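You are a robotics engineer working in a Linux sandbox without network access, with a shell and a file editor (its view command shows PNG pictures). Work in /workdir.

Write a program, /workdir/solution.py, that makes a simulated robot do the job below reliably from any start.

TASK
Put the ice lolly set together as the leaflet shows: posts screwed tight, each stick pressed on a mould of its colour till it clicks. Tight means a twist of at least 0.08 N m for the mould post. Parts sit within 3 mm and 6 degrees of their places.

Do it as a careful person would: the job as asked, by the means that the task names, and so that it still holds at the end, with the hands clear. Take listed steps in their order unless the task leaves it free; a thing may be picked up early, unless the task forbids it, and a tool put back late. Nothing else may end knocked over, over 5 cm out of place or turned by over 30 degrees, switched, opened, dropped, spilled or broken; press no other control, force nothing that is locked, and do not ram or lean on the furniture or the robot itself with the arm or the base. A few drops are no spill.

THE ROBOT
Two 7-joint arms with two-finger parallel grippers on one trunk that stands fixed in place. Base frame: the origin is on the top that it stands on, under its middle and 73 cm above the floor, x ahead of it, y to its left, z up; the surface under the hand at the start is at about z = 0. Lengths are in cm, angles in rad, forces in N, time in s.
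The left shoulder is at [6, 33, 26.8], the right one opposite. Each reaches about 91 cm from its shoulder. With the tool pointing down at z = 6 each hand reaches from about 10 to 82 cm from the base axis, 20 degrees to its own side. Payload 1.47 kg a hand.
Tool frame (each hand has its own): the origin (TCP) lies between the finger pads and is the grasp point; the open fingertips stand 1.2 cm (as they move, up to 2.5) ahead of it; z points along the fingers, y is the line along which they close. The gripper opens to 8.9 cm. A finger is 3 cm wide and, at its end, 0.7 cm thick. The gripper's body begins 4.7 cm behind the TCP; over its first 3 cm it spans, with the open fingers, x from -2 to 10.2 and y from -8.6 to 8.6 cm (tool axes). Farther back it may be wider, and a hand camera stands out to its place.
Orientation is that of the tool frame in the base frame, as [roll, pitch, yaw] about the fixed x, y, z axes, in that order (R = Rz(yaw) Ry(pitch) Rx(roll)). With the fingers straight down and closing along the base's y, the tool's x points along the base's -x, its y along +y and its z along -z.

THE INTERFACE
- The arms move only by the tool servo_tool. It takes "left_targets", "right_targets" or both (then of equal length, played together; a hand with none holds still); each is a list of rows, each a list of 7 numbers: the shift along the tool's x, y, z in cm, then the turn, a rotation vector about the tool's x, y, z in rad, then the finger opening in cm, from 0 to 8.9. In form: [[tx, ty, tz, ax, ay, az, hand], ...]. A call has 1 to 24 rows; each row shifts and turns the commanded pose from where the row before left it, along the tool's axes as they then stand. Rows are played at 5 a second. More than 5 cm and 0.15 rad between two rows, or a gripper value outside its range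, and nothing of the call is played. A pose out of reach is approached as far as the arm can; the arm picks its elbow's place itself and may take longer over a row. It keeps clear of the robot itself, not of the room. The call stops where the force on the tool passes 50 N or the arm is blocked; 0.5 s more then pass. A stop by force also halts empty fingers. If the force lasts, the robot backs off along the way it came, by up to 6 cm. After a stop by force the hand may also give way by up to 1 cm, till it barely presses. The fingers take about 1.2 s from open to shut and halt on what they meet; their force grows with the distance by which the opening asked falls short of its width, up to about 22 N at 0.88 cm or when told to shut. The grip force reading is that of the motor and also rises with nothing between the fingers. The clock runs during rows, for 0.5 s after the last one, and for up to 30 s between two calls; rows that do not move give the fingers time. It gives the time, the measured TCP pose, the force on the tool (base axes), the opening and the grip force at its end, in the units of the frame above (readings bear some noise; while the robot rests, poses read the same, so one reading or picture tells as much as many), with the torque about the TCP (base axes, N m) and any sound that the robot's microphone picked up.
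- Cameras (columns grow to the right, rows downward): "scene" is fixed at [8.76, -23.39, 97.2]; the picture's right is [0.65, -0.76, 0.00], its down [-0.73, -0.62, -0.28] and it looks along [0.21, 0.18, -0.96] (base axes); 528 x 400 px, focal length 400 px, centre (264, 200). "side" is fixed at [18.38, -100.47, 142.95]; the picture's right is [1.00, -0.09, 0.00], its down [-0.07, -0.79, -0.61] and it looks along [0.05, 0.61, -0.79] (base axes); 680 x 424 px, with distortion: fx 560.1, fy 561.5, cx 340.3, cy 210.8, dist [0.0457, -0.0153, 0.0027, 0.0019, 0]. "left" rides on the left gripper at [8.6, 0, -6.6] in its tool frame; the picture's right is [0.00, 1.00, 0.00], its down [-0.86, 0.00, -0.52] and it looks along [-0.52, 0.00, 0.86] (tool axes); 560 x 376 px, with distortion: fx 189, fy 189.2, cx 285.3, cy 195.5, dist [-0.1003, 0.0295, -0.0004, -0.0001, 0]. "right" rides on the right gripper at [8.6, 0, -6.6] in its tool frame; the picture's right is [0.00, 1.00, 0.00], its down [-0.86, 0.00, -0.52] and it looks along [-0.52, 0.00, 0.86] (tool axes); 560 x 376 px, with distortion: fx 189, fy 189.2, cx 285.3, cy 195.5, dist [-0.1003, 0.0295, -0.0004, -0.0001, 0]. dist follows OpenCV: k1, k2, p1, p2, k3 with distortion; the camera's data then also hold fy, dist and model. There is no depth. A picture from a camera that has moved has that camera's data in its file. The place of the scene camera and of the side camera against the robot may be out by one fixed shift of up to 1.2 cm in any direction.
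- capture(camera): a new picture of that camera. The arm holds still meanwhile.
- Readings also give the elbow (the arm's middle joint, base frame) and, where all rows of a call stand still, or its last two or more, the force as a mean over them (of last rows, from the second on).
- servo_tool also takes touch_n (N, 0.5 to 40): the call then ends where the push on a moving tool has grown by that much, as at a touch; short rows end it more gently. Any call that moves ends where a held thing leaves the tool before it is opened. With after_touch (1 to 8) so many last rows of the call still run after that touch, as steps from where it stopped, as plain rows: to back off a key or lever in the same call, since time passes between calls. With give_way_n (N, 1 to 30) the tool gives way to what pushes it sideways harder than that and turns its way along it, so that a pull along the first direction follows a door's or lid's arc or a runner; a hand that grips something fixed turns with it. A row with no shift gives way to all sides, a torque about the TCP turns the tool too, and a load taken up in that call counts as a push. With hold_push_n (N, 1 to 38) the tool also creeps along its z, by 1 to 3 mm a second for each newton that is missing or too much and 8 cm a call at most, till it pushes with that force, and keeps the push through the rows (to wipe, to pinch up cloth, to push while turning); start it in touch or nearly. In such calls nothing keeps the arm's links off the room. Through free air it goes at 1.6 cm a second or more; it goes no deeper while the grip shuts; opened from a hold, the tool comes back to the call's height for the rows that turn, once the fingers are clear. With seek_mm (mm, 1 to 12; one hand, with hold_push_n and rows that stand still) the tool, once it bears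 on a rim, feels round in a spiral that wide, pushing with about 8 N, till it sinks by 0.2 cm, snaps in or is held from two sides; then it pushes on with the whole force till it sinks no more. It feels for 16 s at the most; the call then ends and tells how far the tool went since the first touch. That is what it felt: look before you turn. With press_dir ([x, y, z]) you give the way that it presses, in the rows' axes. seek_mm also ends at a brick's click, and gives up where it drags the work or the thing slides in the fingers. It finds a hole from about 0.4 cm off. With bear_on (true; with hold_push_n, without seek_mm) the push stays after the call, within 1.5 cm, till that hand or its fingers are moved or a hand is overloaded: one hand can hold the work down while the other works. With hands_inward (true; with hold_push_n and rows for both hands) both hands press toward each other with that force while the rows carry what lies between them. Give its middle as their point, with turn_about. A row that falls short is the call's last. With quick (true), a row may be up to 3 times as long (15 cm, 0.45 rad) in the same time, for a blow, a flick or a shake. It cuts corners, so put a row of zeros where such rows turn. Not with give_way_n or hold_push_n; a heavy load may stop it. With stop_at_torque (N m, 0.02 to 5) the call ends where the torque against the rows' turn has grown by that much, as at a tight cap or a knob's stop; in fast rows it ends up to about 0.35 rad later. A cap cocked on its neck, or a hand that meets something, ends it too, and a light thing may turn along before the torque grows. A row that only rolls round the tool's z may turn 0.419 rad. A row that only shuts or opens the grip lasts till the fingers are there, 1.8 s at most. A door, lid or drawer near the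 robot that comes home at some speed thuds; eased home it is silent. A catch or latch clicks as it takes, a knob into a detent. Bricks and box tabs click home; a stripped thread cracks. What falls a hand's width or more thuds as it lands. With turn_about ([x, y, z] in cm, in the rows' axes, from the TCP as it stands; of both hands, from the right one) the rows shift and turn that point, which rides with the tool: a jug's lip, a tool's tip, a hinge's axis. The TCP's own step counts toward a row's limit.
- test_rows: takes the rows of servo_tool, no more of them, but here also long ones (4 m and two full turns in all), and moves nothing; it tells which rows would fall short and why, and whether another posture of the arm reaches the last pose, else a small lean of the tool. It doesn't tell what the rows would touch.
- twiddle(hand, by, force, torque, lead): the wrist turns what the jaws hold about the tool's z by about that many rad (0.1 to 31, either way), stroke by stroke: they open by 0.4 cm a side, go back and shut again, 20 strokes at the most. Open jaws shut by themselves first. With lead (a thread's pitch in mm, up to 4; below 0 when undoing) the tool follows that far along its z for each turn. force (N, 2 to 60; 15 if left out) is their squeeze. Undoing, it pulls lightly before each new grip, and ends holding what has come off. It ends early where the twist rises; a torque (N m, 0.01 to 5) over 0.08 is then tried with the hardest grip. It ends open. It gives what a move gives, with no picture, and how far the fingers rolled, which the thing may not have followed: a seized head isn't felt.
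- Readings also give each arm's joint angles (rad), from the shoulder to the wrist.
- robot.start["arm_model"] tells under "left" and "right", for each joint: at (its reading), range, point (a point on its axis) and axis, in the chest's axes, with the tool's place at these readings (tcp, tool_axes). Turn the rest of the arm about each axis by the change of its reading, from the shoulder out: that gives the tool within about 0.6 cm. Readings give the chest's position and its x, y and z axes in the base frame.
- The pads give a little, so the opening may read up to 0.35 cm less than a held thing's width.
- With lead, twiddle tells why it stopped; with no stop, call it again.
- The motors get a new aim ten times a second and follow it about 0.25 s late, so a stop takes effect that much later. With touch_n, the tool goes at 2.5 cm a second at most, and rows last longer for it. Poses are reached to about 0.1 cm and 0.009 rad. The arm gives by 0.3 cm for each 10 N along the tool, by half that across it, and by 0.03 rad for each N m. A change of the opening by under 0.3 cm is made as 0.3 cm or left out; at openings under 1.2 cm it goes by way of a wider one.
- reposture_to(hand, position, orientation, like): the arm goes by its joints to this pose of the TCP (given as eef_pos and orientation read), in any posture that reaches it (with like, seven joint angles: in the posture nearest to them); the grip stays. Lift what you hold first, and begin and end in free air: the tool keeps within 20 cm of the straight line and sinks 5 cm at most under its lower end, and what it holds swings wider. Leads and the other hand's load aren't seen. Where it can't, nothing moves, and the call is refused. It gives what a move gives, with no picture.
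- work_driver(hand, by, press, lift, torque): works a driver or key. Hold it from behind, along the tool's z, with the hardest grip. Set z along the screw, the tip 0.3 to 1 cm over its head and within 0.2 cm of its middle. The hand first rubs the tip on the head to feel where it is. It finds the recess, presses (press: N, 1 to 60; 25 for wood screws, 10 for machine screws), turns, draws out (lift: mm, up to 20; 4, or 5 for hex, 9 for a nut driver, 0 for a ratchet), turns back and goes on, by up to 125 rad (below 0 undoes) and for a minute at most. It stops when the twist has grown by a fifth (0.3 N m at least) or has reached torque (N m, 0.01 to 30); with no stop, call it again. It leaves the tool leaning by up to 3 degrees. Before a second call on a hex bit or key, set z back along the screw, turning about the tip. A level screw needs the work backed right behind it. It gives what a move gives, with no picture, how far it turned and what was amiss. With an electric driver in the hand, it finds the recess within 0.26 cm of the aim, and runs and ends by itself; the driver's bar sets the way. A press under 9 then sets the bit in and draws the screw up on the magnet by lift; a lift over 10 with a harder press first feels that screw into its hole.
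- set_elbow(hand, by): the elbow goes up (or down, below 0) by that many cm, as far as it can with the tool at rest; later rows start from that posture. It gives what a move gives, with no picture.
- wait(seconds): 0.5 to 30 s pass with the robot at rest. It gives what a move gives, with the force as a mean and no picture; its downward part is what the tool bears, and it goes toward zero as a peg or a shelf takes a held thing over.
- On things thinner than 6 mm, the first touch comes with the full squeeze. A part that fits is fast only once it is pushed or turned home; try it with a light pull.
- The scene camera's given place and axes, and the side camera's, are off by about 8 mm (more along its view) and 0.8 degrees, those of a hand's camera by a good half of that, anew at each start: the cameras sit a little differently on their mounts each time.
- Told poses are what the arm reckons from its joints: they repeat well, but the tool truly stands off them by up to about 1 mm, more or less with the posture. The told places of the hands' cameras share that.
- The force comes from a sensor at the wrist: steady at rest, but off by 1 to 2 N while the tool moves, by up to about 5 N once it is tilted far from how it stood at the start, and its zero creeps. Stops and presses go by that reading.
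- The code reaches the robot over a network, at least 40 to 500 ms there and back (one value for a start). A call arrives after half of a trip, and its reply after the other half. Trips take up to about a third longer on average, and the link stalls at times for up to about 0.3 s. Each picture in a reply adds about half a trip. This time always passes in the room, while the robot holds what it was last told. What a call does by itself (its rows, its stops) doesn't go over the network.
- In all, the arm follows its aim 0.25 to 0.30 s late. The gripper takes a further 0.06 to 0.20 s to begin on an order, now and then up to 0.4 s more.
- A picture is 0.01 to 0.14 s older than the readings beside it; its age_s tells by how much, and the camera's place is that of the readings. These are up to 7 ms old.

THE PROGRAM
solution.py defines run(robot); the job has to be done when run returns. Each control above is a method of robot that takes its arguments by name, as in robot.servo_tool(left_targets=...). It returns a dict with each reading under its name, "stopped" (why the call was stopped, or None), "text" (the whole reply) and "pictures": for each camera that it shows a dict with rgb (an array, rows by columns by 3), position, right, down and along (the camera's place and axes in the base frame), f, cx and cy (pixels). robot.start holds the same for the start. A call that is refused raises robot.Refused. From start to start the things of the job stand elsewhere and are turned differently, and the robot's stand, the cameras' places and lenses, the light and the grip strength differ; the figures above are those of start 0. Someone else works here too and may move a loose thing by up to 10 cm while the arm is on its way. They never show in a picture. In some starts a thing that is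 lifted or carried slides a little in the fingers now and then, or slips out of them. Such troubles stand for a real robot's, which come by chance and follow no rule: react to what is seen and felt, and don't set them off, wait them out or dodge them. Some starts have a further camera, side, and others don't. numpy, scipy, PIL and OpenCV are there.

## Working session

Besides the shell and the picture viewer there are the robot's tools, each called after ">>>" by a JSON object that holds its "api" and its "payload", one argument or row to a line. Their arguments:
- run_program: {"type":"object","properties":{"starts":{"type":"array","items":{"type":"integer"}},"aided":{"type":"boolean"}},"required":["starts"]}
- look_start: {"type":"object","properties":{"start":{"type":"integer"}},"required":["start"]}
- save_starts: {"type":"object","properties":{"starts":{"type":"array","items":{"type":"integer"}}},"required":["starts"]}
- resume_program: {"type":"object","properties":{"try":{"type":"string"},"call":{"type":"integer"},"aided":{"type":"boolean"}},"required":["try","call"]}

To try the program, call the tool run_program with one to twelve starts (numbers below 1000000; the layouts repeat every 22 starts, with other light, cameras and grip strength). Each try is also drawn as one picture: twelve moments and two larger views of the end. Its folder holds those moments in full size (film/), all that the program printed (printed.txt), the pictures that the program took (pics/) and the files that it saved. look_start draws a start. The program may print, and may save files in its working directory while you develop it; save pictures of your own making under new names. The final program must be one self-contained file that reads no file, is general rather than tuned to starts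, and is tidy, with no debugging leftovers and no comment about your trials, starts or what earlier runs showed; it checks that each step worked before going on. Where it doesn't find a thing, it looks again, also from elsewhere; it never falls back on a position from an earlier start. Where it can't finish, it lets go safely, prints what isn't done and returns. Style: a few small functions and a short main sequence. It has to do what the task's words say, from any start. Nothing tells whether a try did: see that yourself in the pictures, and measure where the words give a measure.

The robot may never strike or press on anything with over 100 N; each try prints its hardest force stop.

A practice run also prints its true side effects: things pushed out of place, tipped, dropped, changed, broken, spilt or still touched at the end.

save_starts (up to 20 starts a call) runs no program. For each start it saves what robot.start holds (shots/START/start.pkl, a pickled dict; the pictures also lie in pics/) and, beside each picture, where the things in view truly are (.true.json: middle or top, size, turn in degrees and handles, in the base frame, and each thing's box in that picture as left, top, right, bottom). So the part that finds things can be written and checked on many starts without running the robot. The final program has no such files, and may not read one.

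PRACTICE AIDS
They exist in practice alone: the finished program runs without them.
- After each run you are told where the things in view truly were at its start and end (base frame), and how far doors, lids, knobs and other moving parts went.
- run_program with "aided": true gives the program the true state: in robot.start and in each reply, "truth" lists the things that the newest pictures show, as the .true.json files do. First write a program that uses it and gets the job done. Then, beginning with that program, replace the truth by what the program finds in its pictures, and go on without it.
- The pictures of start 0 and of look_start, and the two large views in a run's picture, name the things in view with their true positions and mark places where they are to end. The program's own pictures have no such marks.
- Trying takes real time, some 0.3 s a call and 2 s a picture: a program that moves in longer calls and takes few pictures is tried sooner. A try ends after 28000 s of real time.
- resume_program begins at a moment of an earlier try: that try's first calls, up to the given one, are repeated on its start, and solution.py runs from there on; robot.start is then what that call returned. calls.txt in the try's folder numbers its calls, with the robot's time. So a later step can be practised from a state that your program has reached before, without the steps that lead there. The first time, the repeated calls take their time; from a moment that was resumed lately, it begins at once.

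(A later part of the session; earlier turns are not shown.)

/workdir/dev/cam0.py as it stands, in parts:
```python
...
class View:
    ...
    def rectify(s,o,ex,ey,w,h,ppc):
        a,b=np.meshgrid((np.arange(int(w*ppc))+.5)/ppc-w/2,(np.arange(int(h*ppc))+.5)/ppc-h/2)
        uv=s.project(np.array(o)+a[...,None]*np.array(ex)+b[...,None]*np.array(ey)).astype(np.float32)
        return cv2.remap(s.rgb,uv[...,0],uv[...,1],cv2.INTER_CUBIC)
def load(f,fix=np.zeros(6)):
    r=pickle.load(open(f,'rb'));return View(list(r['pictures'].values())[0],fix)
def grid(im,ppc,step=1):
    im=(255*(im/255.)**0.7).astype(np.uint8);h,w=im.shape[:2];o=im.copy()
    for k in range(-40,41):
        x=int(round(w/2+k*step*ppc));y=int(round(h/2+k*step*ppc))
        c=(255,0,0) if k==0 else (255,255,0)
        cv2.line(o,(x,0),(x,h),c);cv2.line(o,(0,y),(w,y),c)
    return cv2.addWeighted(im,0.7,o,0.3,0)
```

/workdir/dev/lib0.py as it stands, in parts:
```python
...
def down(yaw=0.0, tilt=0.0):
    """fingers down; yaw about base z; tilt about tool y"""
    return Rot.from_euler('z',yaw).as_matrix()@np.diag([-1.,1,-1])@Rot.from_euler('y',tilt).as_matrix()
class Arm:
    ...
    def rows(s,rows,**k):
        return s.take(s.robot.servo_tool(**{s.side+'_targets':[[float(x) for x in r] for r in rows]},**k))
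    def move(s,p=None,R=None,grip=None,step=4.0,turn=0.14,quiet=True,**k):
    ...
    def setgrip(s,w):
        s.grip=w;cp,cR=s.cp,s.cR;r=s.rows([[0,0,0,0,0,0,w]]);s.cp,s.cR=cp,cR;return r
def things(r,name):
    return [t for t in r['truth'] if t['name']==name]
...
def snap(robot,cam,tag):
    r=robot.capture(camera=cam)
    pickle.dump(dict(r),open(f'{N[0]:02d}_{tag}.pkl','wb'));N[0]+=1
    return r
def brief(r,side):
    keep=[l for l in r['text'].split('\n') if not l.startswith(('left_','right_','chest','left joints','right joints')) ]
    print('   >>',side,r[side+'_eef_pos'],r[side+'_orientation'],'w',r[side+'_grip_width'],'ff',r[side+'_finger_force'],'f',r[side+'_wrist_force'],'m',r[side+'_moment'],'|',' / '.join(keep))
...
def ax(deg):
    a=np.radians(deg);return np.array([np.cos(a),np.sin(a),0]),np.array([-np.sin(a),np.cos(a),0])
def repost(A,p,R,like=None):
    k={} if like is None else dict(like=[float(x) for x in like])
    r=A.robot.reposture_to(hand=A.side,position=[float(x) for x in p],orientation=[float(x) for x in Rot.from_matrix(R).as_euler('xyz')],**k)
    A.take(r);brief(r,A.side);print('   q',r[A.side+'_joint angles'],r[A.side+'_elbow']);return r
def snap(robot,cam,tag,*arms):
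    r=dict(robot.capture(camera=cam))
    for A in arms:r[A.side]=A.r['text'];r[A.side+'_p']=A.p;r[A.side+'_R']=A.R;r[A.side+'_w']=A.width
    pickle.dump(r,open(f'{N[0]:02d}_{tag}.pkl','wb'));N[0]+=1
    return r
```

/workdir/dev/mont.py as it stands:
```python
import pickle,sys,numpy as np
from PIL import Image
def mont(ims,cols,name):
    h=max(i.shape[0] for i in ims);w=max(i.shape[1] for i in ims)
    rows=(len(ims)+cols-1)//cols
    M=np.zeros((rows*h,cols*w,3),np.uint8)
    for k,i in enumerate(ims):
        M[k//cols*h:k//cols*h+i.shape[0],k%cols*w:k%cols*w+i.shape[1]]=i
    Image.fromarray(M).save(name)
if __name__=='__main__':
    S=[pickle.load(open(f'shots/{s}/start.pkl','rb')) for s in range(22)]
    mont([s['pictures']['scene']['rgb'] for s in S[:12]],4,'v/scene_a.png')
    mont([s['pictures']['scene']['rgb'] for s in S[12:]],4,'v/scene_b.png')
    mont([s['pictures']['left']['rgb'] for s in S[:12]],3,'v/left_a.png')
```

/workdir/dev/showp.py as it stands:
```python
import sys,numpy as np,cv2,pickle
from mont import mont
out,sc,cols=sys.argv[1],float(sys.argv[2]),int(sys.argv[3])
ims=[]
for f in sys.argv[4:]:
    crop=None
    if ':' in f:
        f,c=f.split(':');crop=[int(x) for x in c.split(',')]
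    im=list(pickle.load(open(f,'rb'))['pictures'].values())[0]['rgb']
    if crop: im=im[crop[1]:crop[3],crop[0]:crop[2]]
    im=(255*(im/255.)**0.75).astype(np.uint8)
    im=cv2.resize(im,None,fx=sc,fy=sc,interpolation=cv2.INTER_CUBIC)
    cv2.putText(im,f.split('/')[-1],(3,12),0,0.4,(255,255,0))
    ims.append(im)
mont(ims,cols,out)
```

View /workdir/v/a.png

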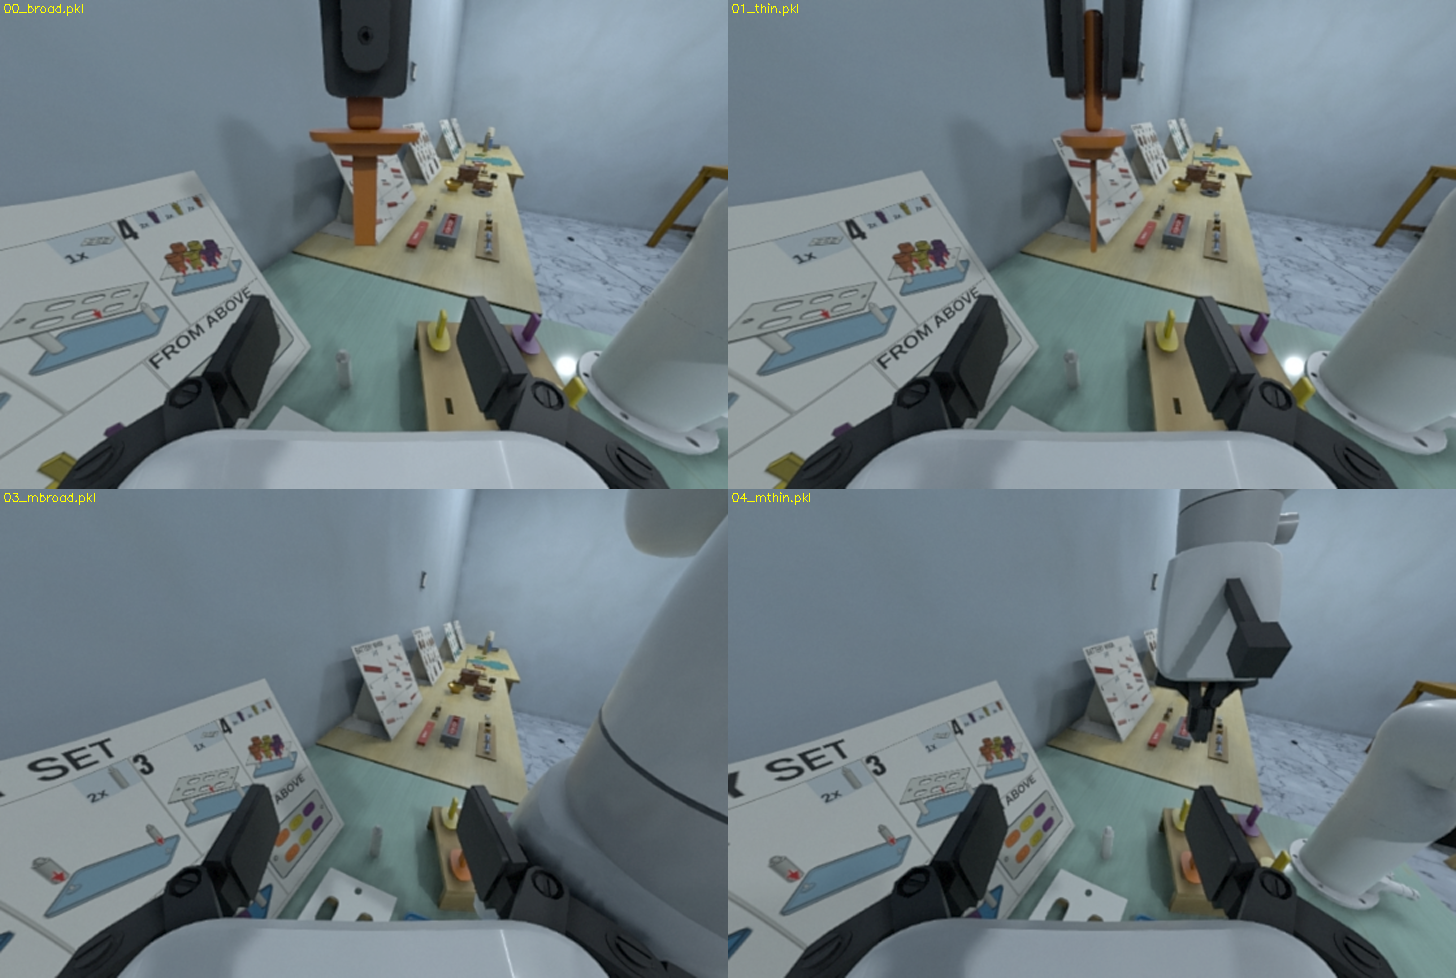

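View /workdir/v/b.png

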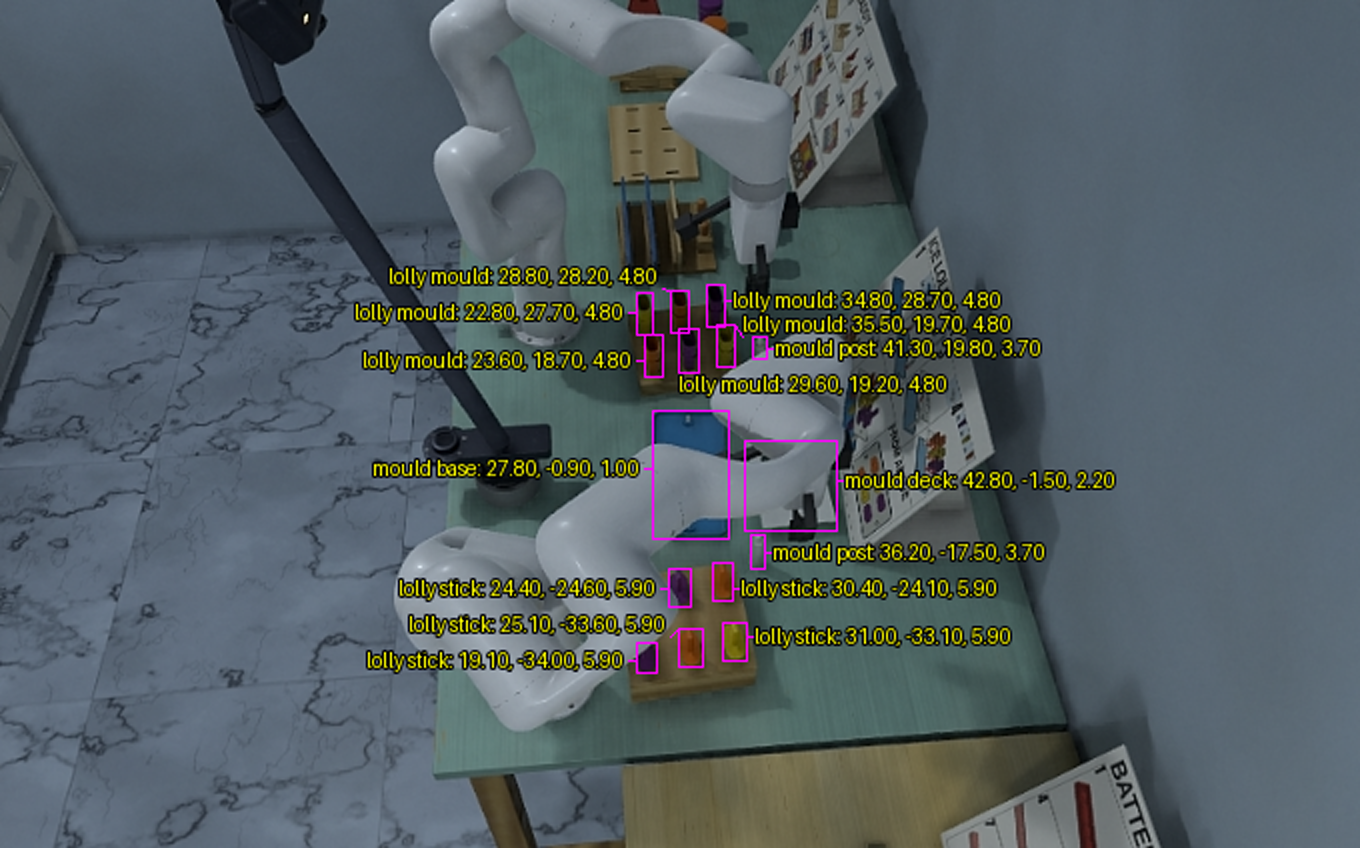

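```bash
cd /workdir; cat > dev/e10.py <<'EOF'
def run(robot):
    L=Arm(robot,'left');R=Arm(robot,'right')
    repost(R,[35,-25,28],down(-1.57),[0.25,-0.4,0,2.1,0,1.4,-1.3])
    S=np.array([34,-16,24.])
    z=np.array([0,-1.,0]);x=np.array([0,0,1.]);RL=np.array([x,np.cross(z,x),z]).T@Rot.from_euler('y',0.54).as_matrix()
    repost(L,S+[0,22,9],RL)
    for a,g in ((np.pi,8.9),(np.pi/2,8.9),(np.pi/2,0.8)):
        R.move(S,down(a),grip=g,quiet=False);R.setgrip(g);snap(robot,'left','sil',L,R)
EOF
cat dev/lib0.py dev/e10.py > solution.py
```

```text
(no output)
```

>>> {"api": "run_program", "payload": {
  "starts": [2],
  "aided": true
}}

```text
start 2: the program crashed; ended at 2 s after 2 calls; force stops 0; side effects: none; picture: runs/014_start2/film.png
truly, at the start (base frame, cm): mould base middle [22.7, -0.8, 1.0], turned -87.0 degrees; mould deck middle [39.0, -1.4, 2.2], turned -102.0 degrees; lolly mould middle [24.0, 23.2, 4.8], turned -97.0 degrees; lolly mould middle [31.0, 31.4, 4.8], turned -97.0 degrees; lolly mould middle [25.0, 32.2, 4.8], turned -97.0 degrees; lolly mould middle [35.9, 21.8, 4.8], turned -97.0 degrees; lolly mould middle [37.0, 30.7, 4.8], turned -97.0 degrees; lolly mould middle [29.9, 22.5, 4.8], turned -97.0 degrees; mould post middle [42.2, 15.1, 3.7], turned 124.0 degrees; mould post middle [47.3, -19.0, 3.7], turned 70.0 degrees; lolly stick middle [34.5, -22.0, 5.9], turned -103.0 degrees; lolly stick middle [26.6, -29.3, 5.9], turned -103.0 degrees; lolly stick middle [32.4, -30.7, 5.9], turned -103.0 degrees; lolly stick middle [22.9, -19.2, 5.9], turned -103.0 degrees; lolly stick middle [20.8, -27.9, 5.9], turned -103.0 degrees; lolly stick middle [28.7, -20.6, 5.9], turned -103.0 degrees
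truly, at the end (base frame, cm): mould base middle [22.7, -0.8, 1.0], turned -87.0 degrees; mould deck middle [39.0, -1.4, 2.2], turned -102.0 degrees; lolly mould middle [24.0, 23.2, 4.8], turned -97.0 degrees; lolly mould middle [31.0, 31.4, 4.8], turned -97.0 degrees; lolly mould middle [25.0, 32.2, 4.8], turned -97.0 degrees; lolly mould middle [35.9, 21.8, 4.8], turned -97.0 degrees; lolly mould middle [37.0, 30.7, 4.8], turned -97.0 degrees; lolly mould middle [29.9, 22.5, 4.8], turned -97.0 degrees; mould post middle [42.2, 15.1, 3.7], turned 124.0 degrees; mould post middle [47.3, -19.0, 3.7], turned 70.0 degrees; lolly stick middle [34.5, -22.0, 5.9], turned -103.0 degrees; lolly stick middle [26.6, -29.3, 5.9], turned -103.0 degrees; lolly stick middle [32.4, -30.7, 5.9], turned -103.0 degrees; lolly stick middle [22.9, -19.2, 5.9], turned -103.0 degrees; lolly stick middle [20.8, -27.9, 5.9], turned -103.0 degrees; lolly stick middle [28.7, -20.6, 5.9], turned -103.0 degrees
   >> right [34.94, -25.03, 27.99] [-3.14, 0.0, 1.569] w 8.87 ff 0.0 f [0.0, 0.0, 0.1] m [0.0, 0.0, 0.0] | t: 2.2
   q [0.562, -0.635, -0.229, 2.438, -0.138, 1.33, -1.159] [-4.62, -41.11, 53.4]
Traceback (most recent call last):
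  File "solution.py", line 65, in run
    repost(L,S+[0,22,9],RL)
    ~~~~~~^^^^^^^^^^^^^^^^^
  File "solution.py", line 53, in repost
    r=A.robot.reposture_to(hand=A.side,position=[float(x) for x in p],orientation=[float(x) for x in Rot.from_matrix(R).as_euler('xyz')],**k)
Refused: it found no way there; nothing moved
```

```bash
cd /workdir; cat > dev/e10.py <<'EOF'
def run(robot):
    L=Arm(robot,'left');R=Arm(robot,'right')
    repost(R,[35,-25,28],down(-1.57),[0.25,-0.4,0,2.1,0,1.4,-1.3])
    S=np.array([38,-22,20.])
    z=np.array([0.4,-0.9165,0]);x=np.array([0,0,1.]);RL=np.array([x,np.cross(z,x),z]).T
    repost(L,S+[0,0,12]-z*24,RL)
    b=np.arctan2(z[1],z[0])
    for a,g in ((b-np.pi/2,8.9),(b,8.9),(b,0.8)):
        R.move(S,down(a),grip=g,quiet=False);R.setgrip(g);snap(robot,'left','sil',L,R)
EOF
cat dev/lib0.py dev/e10.py > solution.py
```

```text
(no output)
```

>>> {"api": "run_program", "payload": {
  "starts": [2],
  "aided": true
}}

```text
start 2: the program ran to its end; ended at 15 s after 11 calls; force stops 0; side effects: none; picture: runs/015_start2/film.png
truly, at the start (base frame, cm): mould base middle [22.7, -0.8, 1.0], turned -87.0 degrees; mould deck middle [39.0, -1.4, 2.2], turned -102.0 degrees; lolly mould middle [24.0, 23.2, 4.8], turned -97.0 degrees; lolly mould middle [31.0, 31.4, 4.8], turned -97.0 degrees; lolly mould middle [25.0, 32.2, 4.8], turned -97.0 degrees; lolly mould middle [35.9, 21.8, 4.8], turned -97.0 degrees; lolly mould middle [37.0, 30.7, 4.8], turned -97.0 degrees; lolly mould middle [29.9, 22.5, 4.8], turned -97.0 degrees; mould post middle [42.2, 15.1, 3.7], turned 124.0 degrees; mould post middle [47.3, -19.0, 3.7], turned 70.0 degrees; lolly stick middle [34.5, -22.0, 5.9], turned -103.0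 degrees; lolly stick middle [26.6, -29.3, 5.9], turned -103.0 degrees; lolly stick middle [32.4, -30.7, 5.9], turned -103.0 degrees; lolly stick middle [22.9, -19.2, 5.9], turned -103.0 degrees; lolly stick middle [20.8, -27.9, 5.9], turned -103.0 degrees; lolly stick middle [28.7, -20.6, 5.9], turned -103.0 degrees
truly, at the end (base frame, cm): mould base middle [22.7, -0.8, 1.0], turned -87.0 degrees; mould deck middle [39.0, -1.4, 2.2], turned -102.0 degrees; lolly mould middle [24.0, 23.2, 4.8], turned -97.0 degrees; lolly mould middle [31.0, 31.4, 4.8], turned -97.0 degrees; lolly mould middle [25.0, 32.2, 4.8], turned -97.0 degrees; lolly mould middle [35.9, 21.8, 4.8], turned -97.0 degrees; lolly mould middle [37.0, 30.7, 4.8], turned -97.0 degrees; lolly mould middle [29.9, 22.5, 4.8], turned -97.0 degrees; mould post middle [42.2, 15.1, 3.7], turned 124.0 degrees; mould post middle [47.3, -19.0, 3.7], turned 70.0 degrees; lolly stick middle [34.5, -22.0, 5.9], turned -103.0 degrees; lolly stick middle [26.6, -29.3, 5.9], turned -103.0 degrees; lolly stick middle [32.4, -30.7, 5.9], turned -103.0 degrees; lolly stick middle [22.9, -19.2, 5.9], turned -103.0 degrees; lolly stick middle [20.8, -27.9, 5.9], turned -103.0 degrees; lolly stick middle [28.7, -20.6, 5.9], turned -103.0 degrees
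   >> right [34.98, -25.04, 28.0] [3.141, -0.002, 1.571] w 8.87 ff 0.0 f [0.1, 0.0, 0.1] m [0.01, 0.02, -0.01] | t: 2.2
   q [0.562, -0.635, -0.23, 2.438, -0.138, 1.328, -1.162] [-4.62, -41.11, 53.4]
   >> left [28.39, 0.07, 31.96] [0.249, -1.567, 1.735] w 8.87 ff 0.0 f [0.8, -0.2, -0.8] m [-0.11, -0.06, -0.11] | t: 6.0
   q [0.552, -0.892, 0.361, 2.997, 2.604, 0.754, -2.431] [-11.83, 41.69, 49.0]
right move [ 38. -22.  20.] -> [ 38.01 -21.95  19.98] ang err [-0.004  0.003  0.   ] w 8.87 f [0.  0.  0.3] t 8.4 None
right move [ 38. -22.  20.] -> [ 37.99 -21.96  19.96] ang err [-0.002  0.004  0.004] w 8.87 f [-0.2  0.1 -0.1] t 12.3 None
right move [ 38. -22.  20.] -> [ 38.04 -21.96  19.95] ang err [-0.002  0.003  0.001] w 0.88 f [-0.1  0.   0. ] t 14.5 None
```

```bash
cd /workdir; cat > dev/t4.py <<'EOF'
import pickle,numpy as np,cv2
from cam0 import *
from mont import mont
ims=[]
for i,axn in enumerate([0,1,1]):
    f=f'runs/015_start2/0{i}_sil.pkl';r=pickle.load(open(f,'rb'));V=load(f)
    p,R=r['right_p'],r['right_R']
    ims.append(grid(V.rectify(p+[0,0,10],R[:,axn],[0,0,-1],30,32,16),16,2))
mont(ims,3,'v/a.png')
EOF
python3 dev/t4.py
```

```text
(no output)
```

View /workdir/v/a.png

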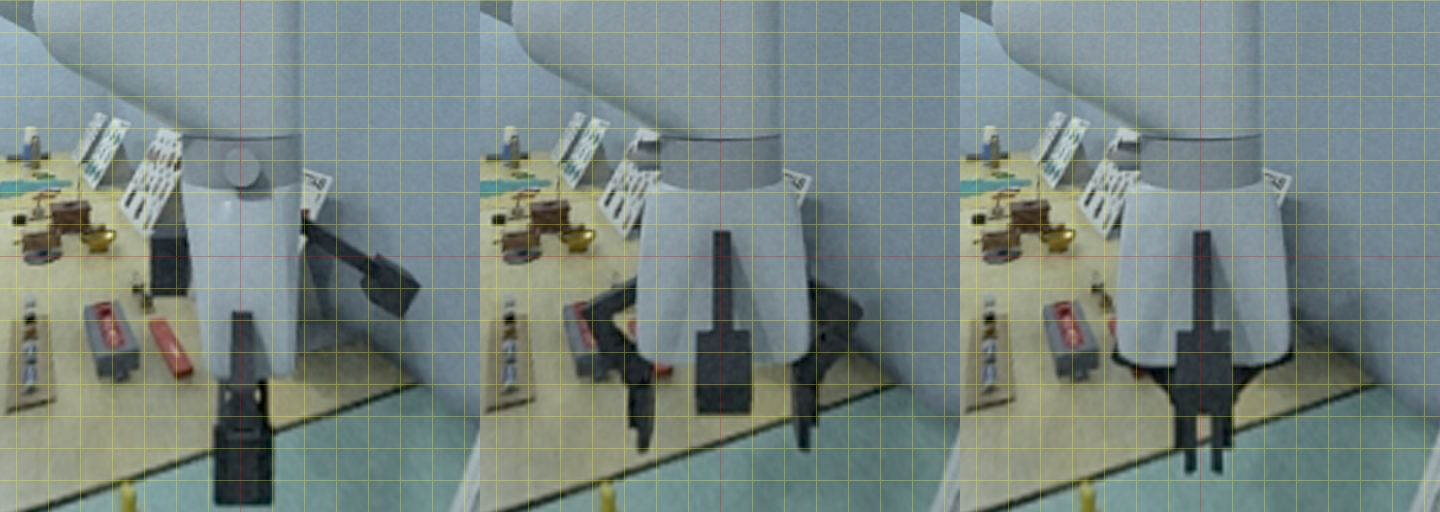

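```bash
cd /workdir; cat > dev/t5.py <<'EOF'
import pickle,numpy as np,cv2
from cam0 import *
from mont import mont
ims=[]
for z in (3,4,5):
  for f in ['runs/008_start1/00_mpre.pkl','runs/008_start1/01_mheld.pkl','runs/008_start1/14_sover.pkl']:
    V=load(f);a=np.radians(-93)
    ims.append(grid(V.rectify([22.05,22.67,z],[np.cos(a),np.sin(a),0],[np.sin(a),-np.cos(a),0],26,24,14),14,2))
mont(ims,3,'v/a.png')
EOF
python3 dev/t5.py
```

```text
(no output)
```

View /workdir/v/a.png

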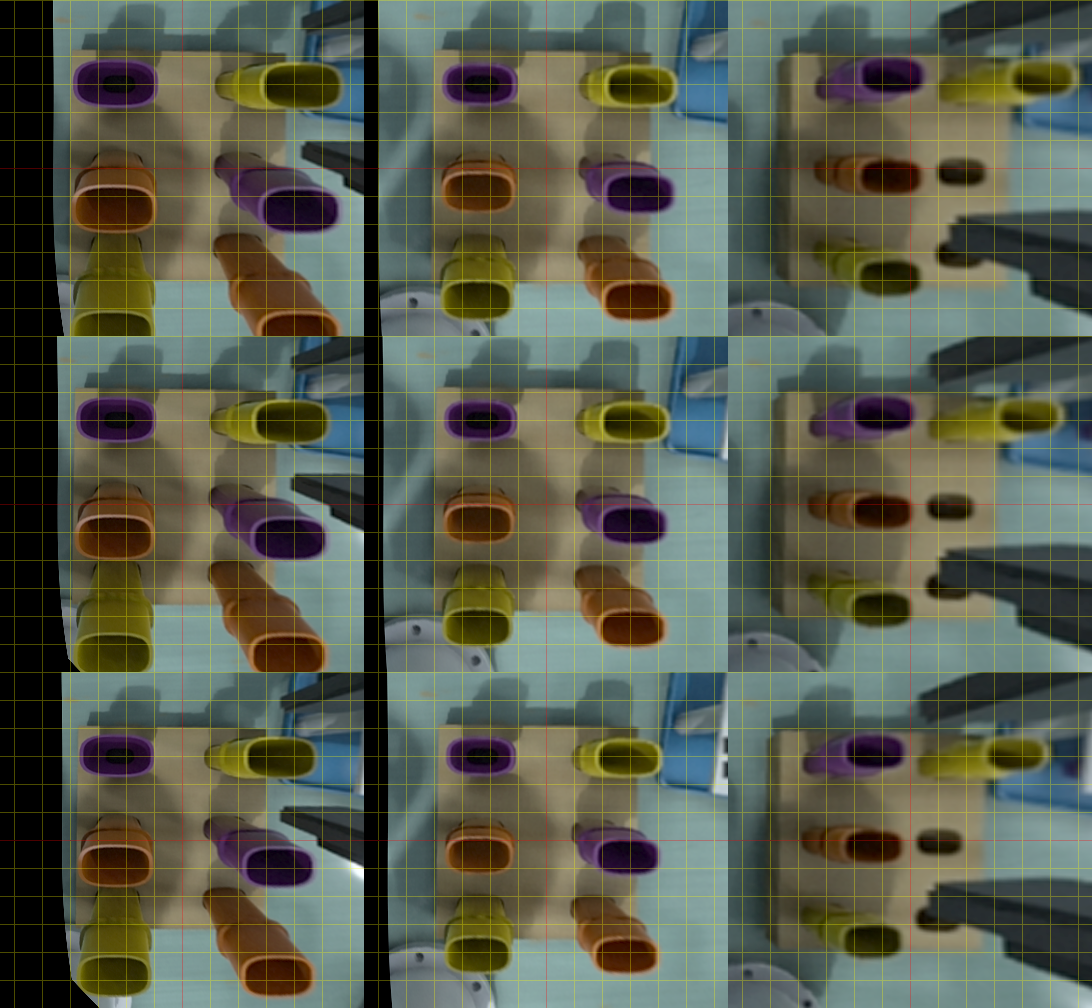

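```bash
cd /workdir; cat > dev/e11.py <<'EOF'
def near(T,name,p):
    return min(things(T,name),key=lambda t:np.hypot(*(np.array(t['centre'][:2])-np.array(p[:2]))))
def sh(t):return (t['centre'],t['yaw'],t['tilt'])
def notes(r):return [l for l in r['text'].split('\n') if not l.startswith(('left_','right_','chest'))]
def run(robot):
    L=Arm(robot,'left');R=Arm(robot,'right')
    repost(R,[30,-42,30],down(np.pi/2),[0.0,-0.4,0,2.1,0,1.4,1.3])
    repost(L,[28,22,26],down(np.pi/2),[0.4,-0.4,0,2.1,0,1.4,-1.3])
    T=robot.capture(camera='scene');d=things(T,'mould deck')[0];u,v=ax(d['yaw']+180);D=np.array(d['centre']);dy=np.radians(d['yaw']+180)
    ms=[(15.8,18.5),(21.8,18.2),(27.8,17.8),(16.3,27.5),(22.3,27.2),(28.3,26.8)]
    sl=[(1,1),(-1,1),(0,1),(0,-1),(1,-1),(-1,-1)]
    for m,(i,j) in zip(ms,sl):
        L.move([m[0],m[1],20],down(np.radians(87)),grip=4.2)
        L.move([m[0],m[1],9.5]);L.setgrip(0);g=L.p.copy()
        L.move([m[0],m[1],21])
        s=D+5.6*i*u+2.6*j*v
        L.move([s[0],s[1],21],down(dy))
        L.move([s[0],s[1],g[2]+2.5])
        brief(L.rows([[0,0,0.3,0,0,0,0]]*8,touch_n=3),'left')
        L.setgrip(3.4);L.move(L.p+[0,0,9])
    T=robot.capture(camera='scene');print([sh(t) for t in things(T,'lolly mould')],[sh(t) for t in things(T,'mould deck')])
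    th=np.radians(50);RB=down(dy-np.pi,0)
    RB=Rot.from_rotvec(v*th).as_matrix()@RB
    print(RB)
    P=D+10.2*u;P[2]=9.3
    repost(L,P+4*u+[0,0,8],RB);L.grip=8.9
    L.move(P+[0,0,1.5],quiet=False)
    dn=L.R.T@[0,0,-0.15]
    brief(L.rows([[*dn,0,0,0,8.9]]*16,touch_n=3),'left')
    for k in range(2):brief(L.rows([[*dn,0,0,0,8.9]]),'left')
    snap(robot,'left','steady',L)
    T=robot.capture(camera='scene');print([sh(t) for t in things(T,'mould deck')])
    ss=[(18.9,-22.5),(24.6,-20.5),(30.3,-18.5),(21.9,-31),(27.6,-29),(33.2,-27)]
    sl=[(0,1),(-1,1),(1,1),(-1,-1),(1,-1),(0,-1)]
    for c,(i,j) in zip(ss,sl):
        R.move([c[0],c[1],22],down(np.radians(109)),grip=3)
        R.move([c[0],c[1],9.7]);R.setgrip(0);g=R.p.copy()
        R.move([c[0],c[1],25])
        T=robot.capture(camera='left');m=near(T,'lolly mould',D+5.6*i*u+2.6*j*v);s=m['centre']
        R.move([s[0],s[1],25],down(np.radians(m['yaw']%180)));print(R.r['right_joint angles'])
        R.move([s[0],s[1],19]);snap(robot,'left','over',L,R)
        for z in [16,14.5,13.5,13.0,12.7,12.4,12.1]:
            r=R.move([s[0],s[1],z],step=0.4);R.cp[:]=[s[0],s[1],z]
            print('  ',z,R.p,R.f,r['left_wrist_force'],r['left_eef_pos'],notes(r))
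            if 'snap' in r['text'] or r['stopped']:break
        T=snap(robot,'left','in',L,R);print(sh(near(T,'lolly stick',s)),sh(near(T,'lolly mould',s)),sh(near(T,'mould deck',s)))
        R.move(R.p+[0,0,0.05]);R.setgrip(2.5);R.move(R.p+[0,0,8])
    L.move(L.p+[0,0,2]);L.move(L.p+5*u+[0,0,8])
    snap(robot,'left','end',L,R)
    R.move([30,-42,30])
EOF
cat dev/lib0.py dev/e11.py > solution.py
```

```text
(no output)
```

>>> {"api": "resume_program", "payload": {
  "try": "runs/007_start1",
  "call": 86,
  "aided": true
}}

```text
start 1: the program ran to its end; ended at 408 s after 167 calls; force stops 2, the hardest at 55 N; side effects: none; picture: runs/016_start1/film.png
truly, at the start (base frame, cm): mould base middle [29.6, -0.7, 1.0], turned -88.0 degrees; mould deck middle [43.0, -1.0, 2.2], turned -90.0 degrees; lolly mould middle [15.8, 18.5, 4.8], turned -93.0 degrees; lolly mould middle [22.3, 27.2, 4.8], turned -93.0 degrees; lolly mould middle [16.3, 27.5, 4.8], turned -93.0 degrees; lolly mould middle [27.8, 17.8, 4.8], turned -93.0 degrees; lolly mould middle [28.3, 26.8, 4.8], turned -93.0 degrees; lolly mould middle [21.8, 18.2, 4.8], turned -93.0 degrees; mould post middle [34.7, 25.7, 3.7], turned 90.0 degrees; mould post middle [43.7, -19.3, 3.7], turned 122.0 degrees; lolly stick middle [30.3, -18.5, 5.9], turned -71.0 degrees; lolly stick middle [27.6, -29.0, 5.9], turned -71.0 degrees; lolly stick middle [33.2, -27.0, 5.9], turned -71.0 degrees; lolly stick middle [18.9, -22.5, 5.9], turned -71.0 degrees; lolly stick middle [21.9, -31.0, 5.9], turned -71.0 degrees; lolly stick middle [24.6, -20.5, 5.9], turned -71.0 degrees
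truly, at the end (base frame, cm): mould base middle [28.6, -0.7, 1.0], turned -101.0 degrees; mould deck middle [28.6, -0.7, 7.2], turned -101.0 degrees; lolly mould middle [27.1, 5.3, 5.6], turned -101.0 degrees; lolly mould middle [32.3, 4.4, 5.6], turned -101.0 degrees; lolly mould middle [16.3, 27.5, 4.8], turned -93.0 degrees; lolly mould middle [26.1, -0.1, 5.6], turned -101.0 degrees; lolly mould middle [30.1, -6.6, 5.6], turned -100.0 degrees; lolly mould middle [25.0, -5.7, 5.6], turned -101.0 degrees; mould post middle [30.5, 9.0, 4.5], turned 77.0 degrees; mould post middle [26.8, -10.5, 4.5], turned 125.0 degrees; lolly stick middle [27.1, 5.4, 9.3], turned -101.0 degrees; lolly stick middle [32.3, 4.5, 9.3], turned -101.0 degrees; lolly stick middle [11.1, 6.0, 1.6], turned -81.0 degrees; lolly stick middle [26.1, 0.0, 9.3], turned -100.0 degrees; lolly stick middle [30.2, -6.5, 9.3], turned -101.0 degrees; lolly stick middle [25.0, -5.7, 9.3], turned -101.0 degrees
 [0.349, -6.283]", 'heard: snap']
([30.1, -6.5, 9.3], -101.0, 0) ([30.1, -6.6, 5.6], -100.0, 0) ([28.6, -0.7, 7.2], -101.0, 0)
[1.524, -0.063, -0.548, 2.039, -0.037, 1.159, 2.758]
   16 [32.16  4.46 15.99] [0.1 0.3 2.3] [-0.3, -0.1, 7.5] [30.55, 9.31, 9.34] ['t: 378.6', "right joints allow a turn about the tool's z of: [0.349, -5.76]"]
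   14.5 [32.17  4.48 14.61] [0.6 0.2 4. ] [-0.2, -0.1, 7.3] [30.55, 9.31, 9.34] ['t: 380.0', "right joints allow a turn about the tool's z of: [0.349, -5.76]"]
   13.5 [32.2   4.43 13.72] [-0.2  0.2  5.4] [0.2, -0.1, 7.3] [30.56, 9.31, 9.34] ['t: 381.3', "right joints allow a turn about the tool's z of: [0.349, -5.76]"]
right move [32.1  4.4 13. ] -> [32.2   4.46 13.35] ang err [ 0.     0.001 -0.003] w 0.81 f [ 0.  -1.9  7.5] t 382.3 None
   13.0 [32.2   4.46 13.35] [ 0.  -1.9  7.5] [0.1, 0.0, 7.3] [30.56, 9.31, 9.34] ['t: 382.3', "right joints allow a turn about the tool's z of: [0.349, -5.76]"]
right move [32.1  4.4 12.7] -> [32.18  4.46 13.13] ang err [0. 0. 0.] w 0.81 f [ 0.2 -0.3  9.3] t 383.2 None
   12.7 [32.18  4.46 13.13] [ 0.2 -0.3  9.3] [0.1, 0.0, 7.3] [30.56, 9.32, 9.34] ['t: 383.2', "right joints allow a turn about the tool's z of: [0.349, -5.76]", 'heard: snap']
([32.3, 4.5, 9.3], -101.0, 0) ([32.2, 4.4, 5.6], -101.0, 0) ([28.6, -0.7, 7.2], -101.0, 0)
[1.417, -0.321, -0.353, 2.281, -0.119, 1.166, 2.887]
right move [26.  -0.2 19. ] -> [26.33  0.5  23.  ] ang err [0.007 0.018 0.001] w 0.81 f [ 0.4 -0.9  3.9] t 396.7 stopped in row 2 (right hand): the force on the tool passed its limit at 50 N (the readings are from after the stop); the commanded pose is now the measured one
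right move [26.  -0.2 16. ] -> [26.46  0.84 23.03] ang err [0.002 0.013 0.002] w 0.81 f [-0.3 -1.   4.8] t 399.3 stopped in row 9 (right hand): the force on the tool passed its limit at 55 N (the readings are from after the stop); the commanded pose is now the measured one
   16 [26.46  0.84 23.03] [-0.3 -1.   4.8] [-0.4, 0.3, 0.8] [30.65, 9.31, 9.62] ['t: 399.3', "right joints allow a turn about the tool's z of: [0.175, -6.283]", 'stops so far: 2, the hardest at 55 N', 'stopped in row 9 (right hand): the force on the tool passed its limit at 55 N (the readings are from after the stop); the commanded pose is now the measured one']
([26.1, 0.1, 9.4], -100.0, 4) ([26.0, -0.2, 5.6], -101.0, 3) ([28.6, -0.7, 7.3], -101.0, 3)
right move [26.46  0.84 23.08] -> [26.82  1.86 29.97] ang err [ 0.    -0.001  0.001] w 0.81 f [ 0.4 -0.5  0.2] t 400.5 None
```

```bash
cd /workdir; cut -c1-230 runs/016_start1/printed.txt; python3 dev/showp.py v/a.png 0.9 3 runs/016_start1/0[0-2569]*.pkl runs/016_start1/1[03]*.pkl
```

```text
   >> right [30.01, -42.0, 29.98] [-3.138, -0.002, -1.57] w 4.22 ff 0.0 f [0.8, -0.2, 0.7] m [0.02, 0.12, -0.01] | t: 184.0
   q [-0.386, -0.785, 0.019, 2.482, 0.012, 1.442, 1.197] [-9.71, -26.5, 51.2]
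   >> left [28.06, 21.99, 25.96] [3.14, -0.002, -1.573] w 3.96 ff 0.0 f [-0.2, 0.1, 0.1] m [-0.02, -0.02, -0.01] | t: 186.6
   q [0.852, -0.869, -0.288, 2.609, -0.22, 1.386, -0.867] [-5.5, 48.4, 49.61]
   >> left [27.04, 5.29, 10.26] [-3.14, 0.004, -1.759] w 2.26 ff 28.0 f [0.0, 0.3, 1.6] m [-0.02, -0.01, 0.0] | t: 197.6 / stopped in row 8 (left hand): the force on the tool changed by as much as was asked; the commanded pose now
   >> left [24.91, -5.58, 10.26] [-3.138, 0.0, -1.764] w 2.26 ff 27.6 f [0.0, -0.5, 0.7] m [-0.02, -0.01, 0.0] | t: 210.9 / stopped in row 8 (left hand): the force on the tool changed by as much as was asked; the commanded pose no
   >> left [25.96, -0.15, 10.17] [-3.14, 0.002, -1.758] w 2.26 ff 27.6 f [0.5, -0.1, 1.1] m [0.03, -0.04, -0.02] | t: 224.7 / stopped in row 8 (left hand): the force on the tool changed by as much as was asked; the commanded pose 
left move [16.3 27.5 20. ] -> [16.88 26.08 19.94] ang err [ 0.004 -0.002 -0.011] w 4.14 f [0. 0. 0.] t 229.7 None
left move [16.3 27.5  9.5] -> [16.66 26.54 16.44] ang err [0. 0. 0.] w 4.14 f [ 0.1 -0.1  0.2] t 231.1 None
   >> left [31.05, -1.04, 16.45] [3.138, 0.002, -1.761] w 0.0 ff 19.9 f [0.0, -0.1, 0.0] m [0.02, 0.0, 0.0] | t: 240.0
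   >> left [32.14, 4.36, 10.32] [-3.14, -0.001, -1.766] w 2.26 ff 27.6 f [-0.2, -0.2, 1.2] m [0.03, 0.0, 0.01] | t: 255.6 / stopped in row 8 (left hand): the force on the tool changed by as much as was asked; the commanded pose no
   >> left [30.01, -6.56, 10.44] [3.142, 0.002, -1.761] w 2.26 ff 27.8 f [-0.1, 0.0, 1.2] m [0.03, 0.03, 0.0] | t: 270.1 / stopped in row 7 (left hand): the force on the tool changed by as much as was asked; the commanded pose now
[([27.0, 5.3, 5.6], -101.0, 0), ([32.1, 4.4, 5.6], -101.0, 0), ([16.3, 27.5, 4.8], -93.0, 0), ([25.9, -0.1, 5.6], -101.0, 0), ([29.9, -6.5, 5.6], -101.0, 0), ([24.9, -5.6, 5.6], -101.0, 0)] [([28.5, -0.7, 7.2], -101.0, 0)]
[[ 1.22649658e-01  9.81627183e-01 -1.46168171e-01]
 [ 6.30977791e-01 -1.90808995e-01 -7.51970049e-01]
 [-7.66044443e-01 -7.41890711e-17 -6.42787610e-01]]
   >> left [31.19, 13.36, 17.32] [3.14, 0.873, 1.377] w 3.37 ff 0.1 f [-0.3, 0.2, 0.3] m [0.06, -0.01, 0.0] | t: 275.3
   q [0.531, -0.454, -0.379, 2.793, 0.885, 1.0, 0.979] [-0.31, 38.91, 55.3]
left move [30.45  9.41 10.8 ] -> [30.48  9.39 10.73] ang err [-0.004 -0.002 -0.001] w 8.84 f [-0.2 -0.4  0.4] t 276.5 None
   >> left [30.5, 9.37, 9.38] [3.14, 0.871, 1.377] w 8.84 ff 0.2 f [-0.2, 0.2, 1.1] m [0.09, 0.0, -0.01] | t: 279.5 / stopped in row 12 (left hand): the force on the tool changed by as much as was asked; the commanded pose now lie
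   >> left [30.51, 9.36, 9.38] [3.14, 0.871, 1.377] w 8.88 ff 0.7 f [-0.6, 0.3, 3.5] m [0.13, 0.04, -0.02] | t: 280.4
   >> left [30.51, 9.35, 9.36] [3.138, 0.873, 1.375] w 8.92 ff 1.2 f [-0.9, 1.1, 8.1] m [0.15, 0.07, -0.03] | t: 281.2
[([28.5, -0.7, 7.2], -101.0, 0)]
[1.698, -0.365, -0.595, 2.278, -0.218, 1.18, 2.981]
   16 [25.87 -0.09 16.1 ] [0.7 0.2 1.5] [-0.6, 0.6, 7.8] [30.53, 9.32, 9.36] ['t: 294.6', "right joints allow a turn about the tool's z of: [0.175, -6.283]"]
   14.5 [25.87 -0.06 14.77] [0.5 0.6 5.7] [-0.7, 0.4, 8.0] [30.53, 9.32, 9.36] ['t: 296.0', "right joints allow a turn about the tool's z of: [0.175, -6.283]"]
   13.5 [25.89 -0.05 13.77] [-0.4 -0.2  5.4] [-0.6, 0.5, 7.9] [30.53, 9.32, 9.36] ['t: 297.3', "right joints allow a turn about the tool's z of: [0.175, -6.283]"]
right move [25.9 -0.1 13. ] -> [25.87 -0.06 13.3 ] ang err [ 0.001  0.002 -0.   ] w 0.81 f [0.1 0.  5.5] t 298.3 None
   13.0 [25.87 -0.06 13.3 ] [0.1 0.  5.5] [-0.3, 0.5, 7.7] [30.53, 9.32, 9.36] ['t: 298.3', "right joints allow a turn about the tool's z of: [0.175, -6.283]"]
right move [25.9 -0.1 12.7] -> [ 2.588e+01 -2.000e-02  1.307e+01] ang err [-0.003 -0.004 -0.002] w 0.81 f [ 1.  -1.4  7.4] t 299.2 None
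   12.7 [ 2.588e+01 -2.000e-02  1.307e+01] [ 1.  -1.4  7.4] [-0.3, 0.5, 7.7] [30.53, 9.32, 9.36] ['t: 299.2', "right joints allow a turn about the tool's z of: [0.175, -6.283]", 'heard: snap']
([25.9, -0.1, 9.3], -101.0, 0) ([25.9, -0.1, 5.6], -101.0, 0) ([28.5, -0.7, 7.2], -101.0, 0)
[1.494, -0.548, -0.447, 2.431, -0.241, 1.222, 2.948]
   16 [24.93 -5.65 16.09] [-0.1  0.1  1.8] [-0.3, 0.0, 7.7] [30.54, 9.32, 9.34] ['t: 314.1', "right joints allow a turn about the tool's z of: [0.175, -6.283]"]
   14.5 [24.96 -5.64 14.78] [-0.6  0.2  5.2] [-0.3, 0.1, 7.6] [30.53, 9.32, 9.34] ['t: 315.5', "right joints allow a turn about the tool's z of: [0.175, -6.283]"]
   13.5 [24.94 -5.67 13.78] [1.1 1.  5. ] [-0.3, -0.1, 7.5] [30.54, 9.31, 9.34] ['t: 316.8', "right joints allow a turn about the tool's z of: [0.175, -6.283]"]
right move [24.9 -5.7 13. ] -> [24.93 -5.65 13.3 ] ang err [-0.003 -0.001  0.001] w 0.81 f [ 1.  -0.3  5.8] t 317.8 None
   13.0 [24.93 -5.65 13.3 ] [ 1.  -0.3  5.8] [-0.5, 0.0, 7.6] [30.54, 9.31, 9.34] ['t: 317.8', "right joints allow a turn about the tool's z of: [0.175, -6.283]"]
right move [24.9 -5.7 12.7] -> [24.96 -5.68 13.11] ang err [0.003 0.    0.   ] w 0.81 f [-1.6 -0.1  8.4] t 318.7 None
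   12.7 [24.96 -5.68 13.11] [-1.6 -0.1  8.4] [-0.3, 0.1, 7.5] [30.54, 9.31, 9.34] ['t: 318.7', "right joints allow a turn about the tool's z of: [0.175, -6.283]", 'heard: snap']
([25.0, -5.6, 9.3], -101.0, 0) ([25.0, -5.7, 5.6], -101.0, 0) ([28.6, -0.7, 7.2], -101.0, 0)
[1.609, -0.148, -0.511, 2.115, -0.084, 1.152, 2.896]
   16 [26.93  5.29 16.14] [0.8 0.1 1.3] [-0.3, -0.1, 7.6] [30.54, 9.31, 9.34] ['t: 335.3', "right joints allow a turn about the tool's z of: [0.175, -5.934]"]
   14.5 [26.96  5.3  14.7 ] [ 0.6 -0.1  2.7] [-0.3, 0.0, 7.5] [30.54, 9.31, 9.34] ['t: 336.7', "right joints allow a turn about the tool's z of: [0.175, -5.76]"]
   13.5 [26.96  5.3  13.69] [ 0.5 -0.1  4.3] [-0.3, 0.0, 7.6] [30.54, 9.31, 9.34] ['t: 338.0', "right joints allow a turn about the tool's z of: [0.175, -5.76]"]
right move [27.   5.2 13. ] -> [26.98  5.28 13.32] ang err [-0.     0.003  0.001] w 0.81 f [ 0.  -0.4  5.5] t 339.0 None
   13.0 [26.98  5.28 13.32] [ 0.  -0.4  5.5] [-0.3, -0.1, 7.3] [30.55, 9.31, 9.34] ['t: 339.0', "right joints allow a turn about the tool's z of: [0.175, -5.76]"]
right move [27.   5.2 12.7] -> [26.95  5.27 13.18] ang err [-0.     0.004 -0.002] w 0.81 f [0.9 1.1 5.7] t 339.9 None
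   12.7 [26.95  5.27 13.18] [0.9 1.1 5.7] [-0.2, -0.3, 7.1] [30.55, 9.32, 9.34] ['t: 339.9', "right joints allow a turn about the tool's z of: [0.175, -5.76]", 'heard: snap']
([27.1, 5.3, 9.3], -101.0, 1) ([27.1, 5.2, 5.6], -101.0, 0) ([28.6, -0.7, 7.2], -101.0, 0)
[1.466, -0.471, -0.546, 2.36, -0.257, 1.203, 2.826]
   16 [30.03 -6.54 16.07] [0.3 0.3 1.8] [0.0, 0.0, 7.5] [30.55, 9.31, 9.34] ['t: 356.4', "right joints allow a turn about the tool's z of: [0.349, -6.283]"]
right move [30.  -6.6 14.5] -> [30.03 -6.5  14.84] ang err [-0.001  0.006  0.003] w 0.81 f [0.2 0.7 5.7] t 357.9 None
   14.5 [30.03 -6.5  14.84] [0.2 0.7 5.7] [0.1, 0.0, 7.2] [30.55, 9.31, 9.34] ['t: 357.9', "right joints allow a turn about the tool's z of: [0.349, -6.283]"]
right move [30.  -6.6 13.5] -> [30.04 -6.52 13.8 ] ang err [ 0.001 -0.002 -0.002] w 0.81 f [-0.7  0.3  5.3] t 359.1 None
   13.5 [30.04 -6.52 13.8 ] [-0.7  0.3  5.3] [0.1, -0.1, 7.4] [30.56, 9.31, 9.34] ['t: 359.1', "right joints allow a turn about the tool's z of: [0.349, -6.283]"]
right move [30.  -6.6 13. ] -> [30.02 -6.48 13.4 ] ang err [-0.001  0.002 -0.   ] w 0.81 f [ 0.1 -0.8  7. ] t 360.2 None
   13.0 [30.02 -6.48 13.4 ] [ 0.1 -0.8  7. ] [0.2, 0.0, 7.2] [30.55, 9.31, 9.34] ['t: 360.2', "right joints allow a turn about the tool's z of: [0.349, -6.283]"]
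right move [30.  -6.6 12.7] -> [30.08 -6.46 13.2 ] ang err [ 0.002 -0.003  0.   ] w 0.81 f [-1.2 -1.5  9.7] t 361.0 None
   12.7 [30.08 -6.46 13.2 ] [-1.2 -1.5  9.7] [0.1, 0.0, 7.3] [30.56, 9.31, 9.34] ['t: 361.0', "right joints allow a turn about the tool's z of: [0.349, -6.283]", 'heard: snap']
([30.1, -6.5, 9.3], -101.0, 0) ([30.1, -6.6, 5.6], -100.0, 0) ([28.6, -0.7, 7.2], -101.0, 0)
[1.524, -0.063, -0.548, 2.039, -0.037, 1.159, 2.758]
   16 [32.16  4.46 15.99] [0.1 0.3 2.3] [-0.3, -0.1, 7.5] [30.55, 9.31, 9.34] ['t: 378.6', "right joints allow a turn about the tool's z of: [0.349, -5.76]"]
   14.5 [32.17  4.48 14.61] [0.6 0.2 4. ] [-0.2, -0.1, 7.3] [30.55, 9.31, 9.34] ['t: 380.0', "right joints allow a turn about the tool's z of: [0.349, -5.76]"]
   13.5 [32.2   4.43 13.72] [-0.2  0.2  5.4] [0.2, -0.1, 7.3] [30.56, 9.31, 9.34] ['t: 381.3', "right joints allow a turn about the tool's z of: [0.349, -5.76]"]
right move [32.1  4.4 13. ] -> [32.2   4.46 13.35] ang err [ 0.     0.001 -0.003] w 0.81 f [ 0.  -1.9  7.5] t 382.3 None
   13.0 [32.2   4.46 13.35] [ 0.  -1.9  7.5] [0.1, 0.0, 7.3] [30.56, 9.31, 9.34] ['t: 382.3', "right joints allow a turn about the tool's z of: [0.349, -5.76]"]
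right move [32.1  4.4 12.7] -> [32.18  4.46 13.13] ang err [0. 0. 0.] w 0.81 f [ 0.2 -0.3  9.3] t 383.2 None
   12.7 [32.18  4.46 13.13] [ 0.2 -0.3  9.3] [0.1, 0.0, 7.3] [30.56, 9.32, 9.34] ['t: 383.2', "right joints allow a turn about the tool's z of: [0.349, -5.76]", 'heard: snap']
([32.3, 4.5, 9.3], -101.0, 0) ([32.2, 4.4, 5.6], -101.0, 0) ([28.6, -0.7, 7.2], -101.0, 0)
[1.417, -0.321, -0.353, 2.281, -0.119, 1.166, 2.887]
right move [26.  -0.2 19. ] -> [26.33  0.5  23.  ] ang err [0.007 0.018 0.001] w 0.81 f [ 0.4 -0.9  3.9] t 396.7 stopped in row 2 (right hand): the force on the tool passed its limit at 50 N (the readings are from after the stop);
right move [26.  -0.2 16. ] -> [26.46  0.84 23.03] ang err [0.002 0.013 0.002] w 0.81 f [-0.3 -1.   4.8] t 399.3 stopped in row 9 (right hand): the force on the tool passed its limit at 55 N (the readings are from after the stop);
   16 [26.46  0.84 23.03] [-0.3 -1.   4.8] [-0.4, 0.3, 0.8] [30.65, 9.31, 9.62] ['t: 399.3', "right joints allow a turn about the tool's z of: [0.175, -6.283]", 'stops so far: 2, the hardest at 55 N', 'stopped in row 9 (right hand
([26.1, 0.1, 9.4], -100.0, 4) ([26.0, -0.2, 5.6], -101.0, 3) ([28.6, -0.7, 7.3], -101.0, 3)
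right move [26.46  0.84 23.08] -> [26.82  1.86 29.97] ang err [ 0.    -0.001  0.001] w 0.81 f [ 0.4 -0.5  0.2] t 400.5 None
```

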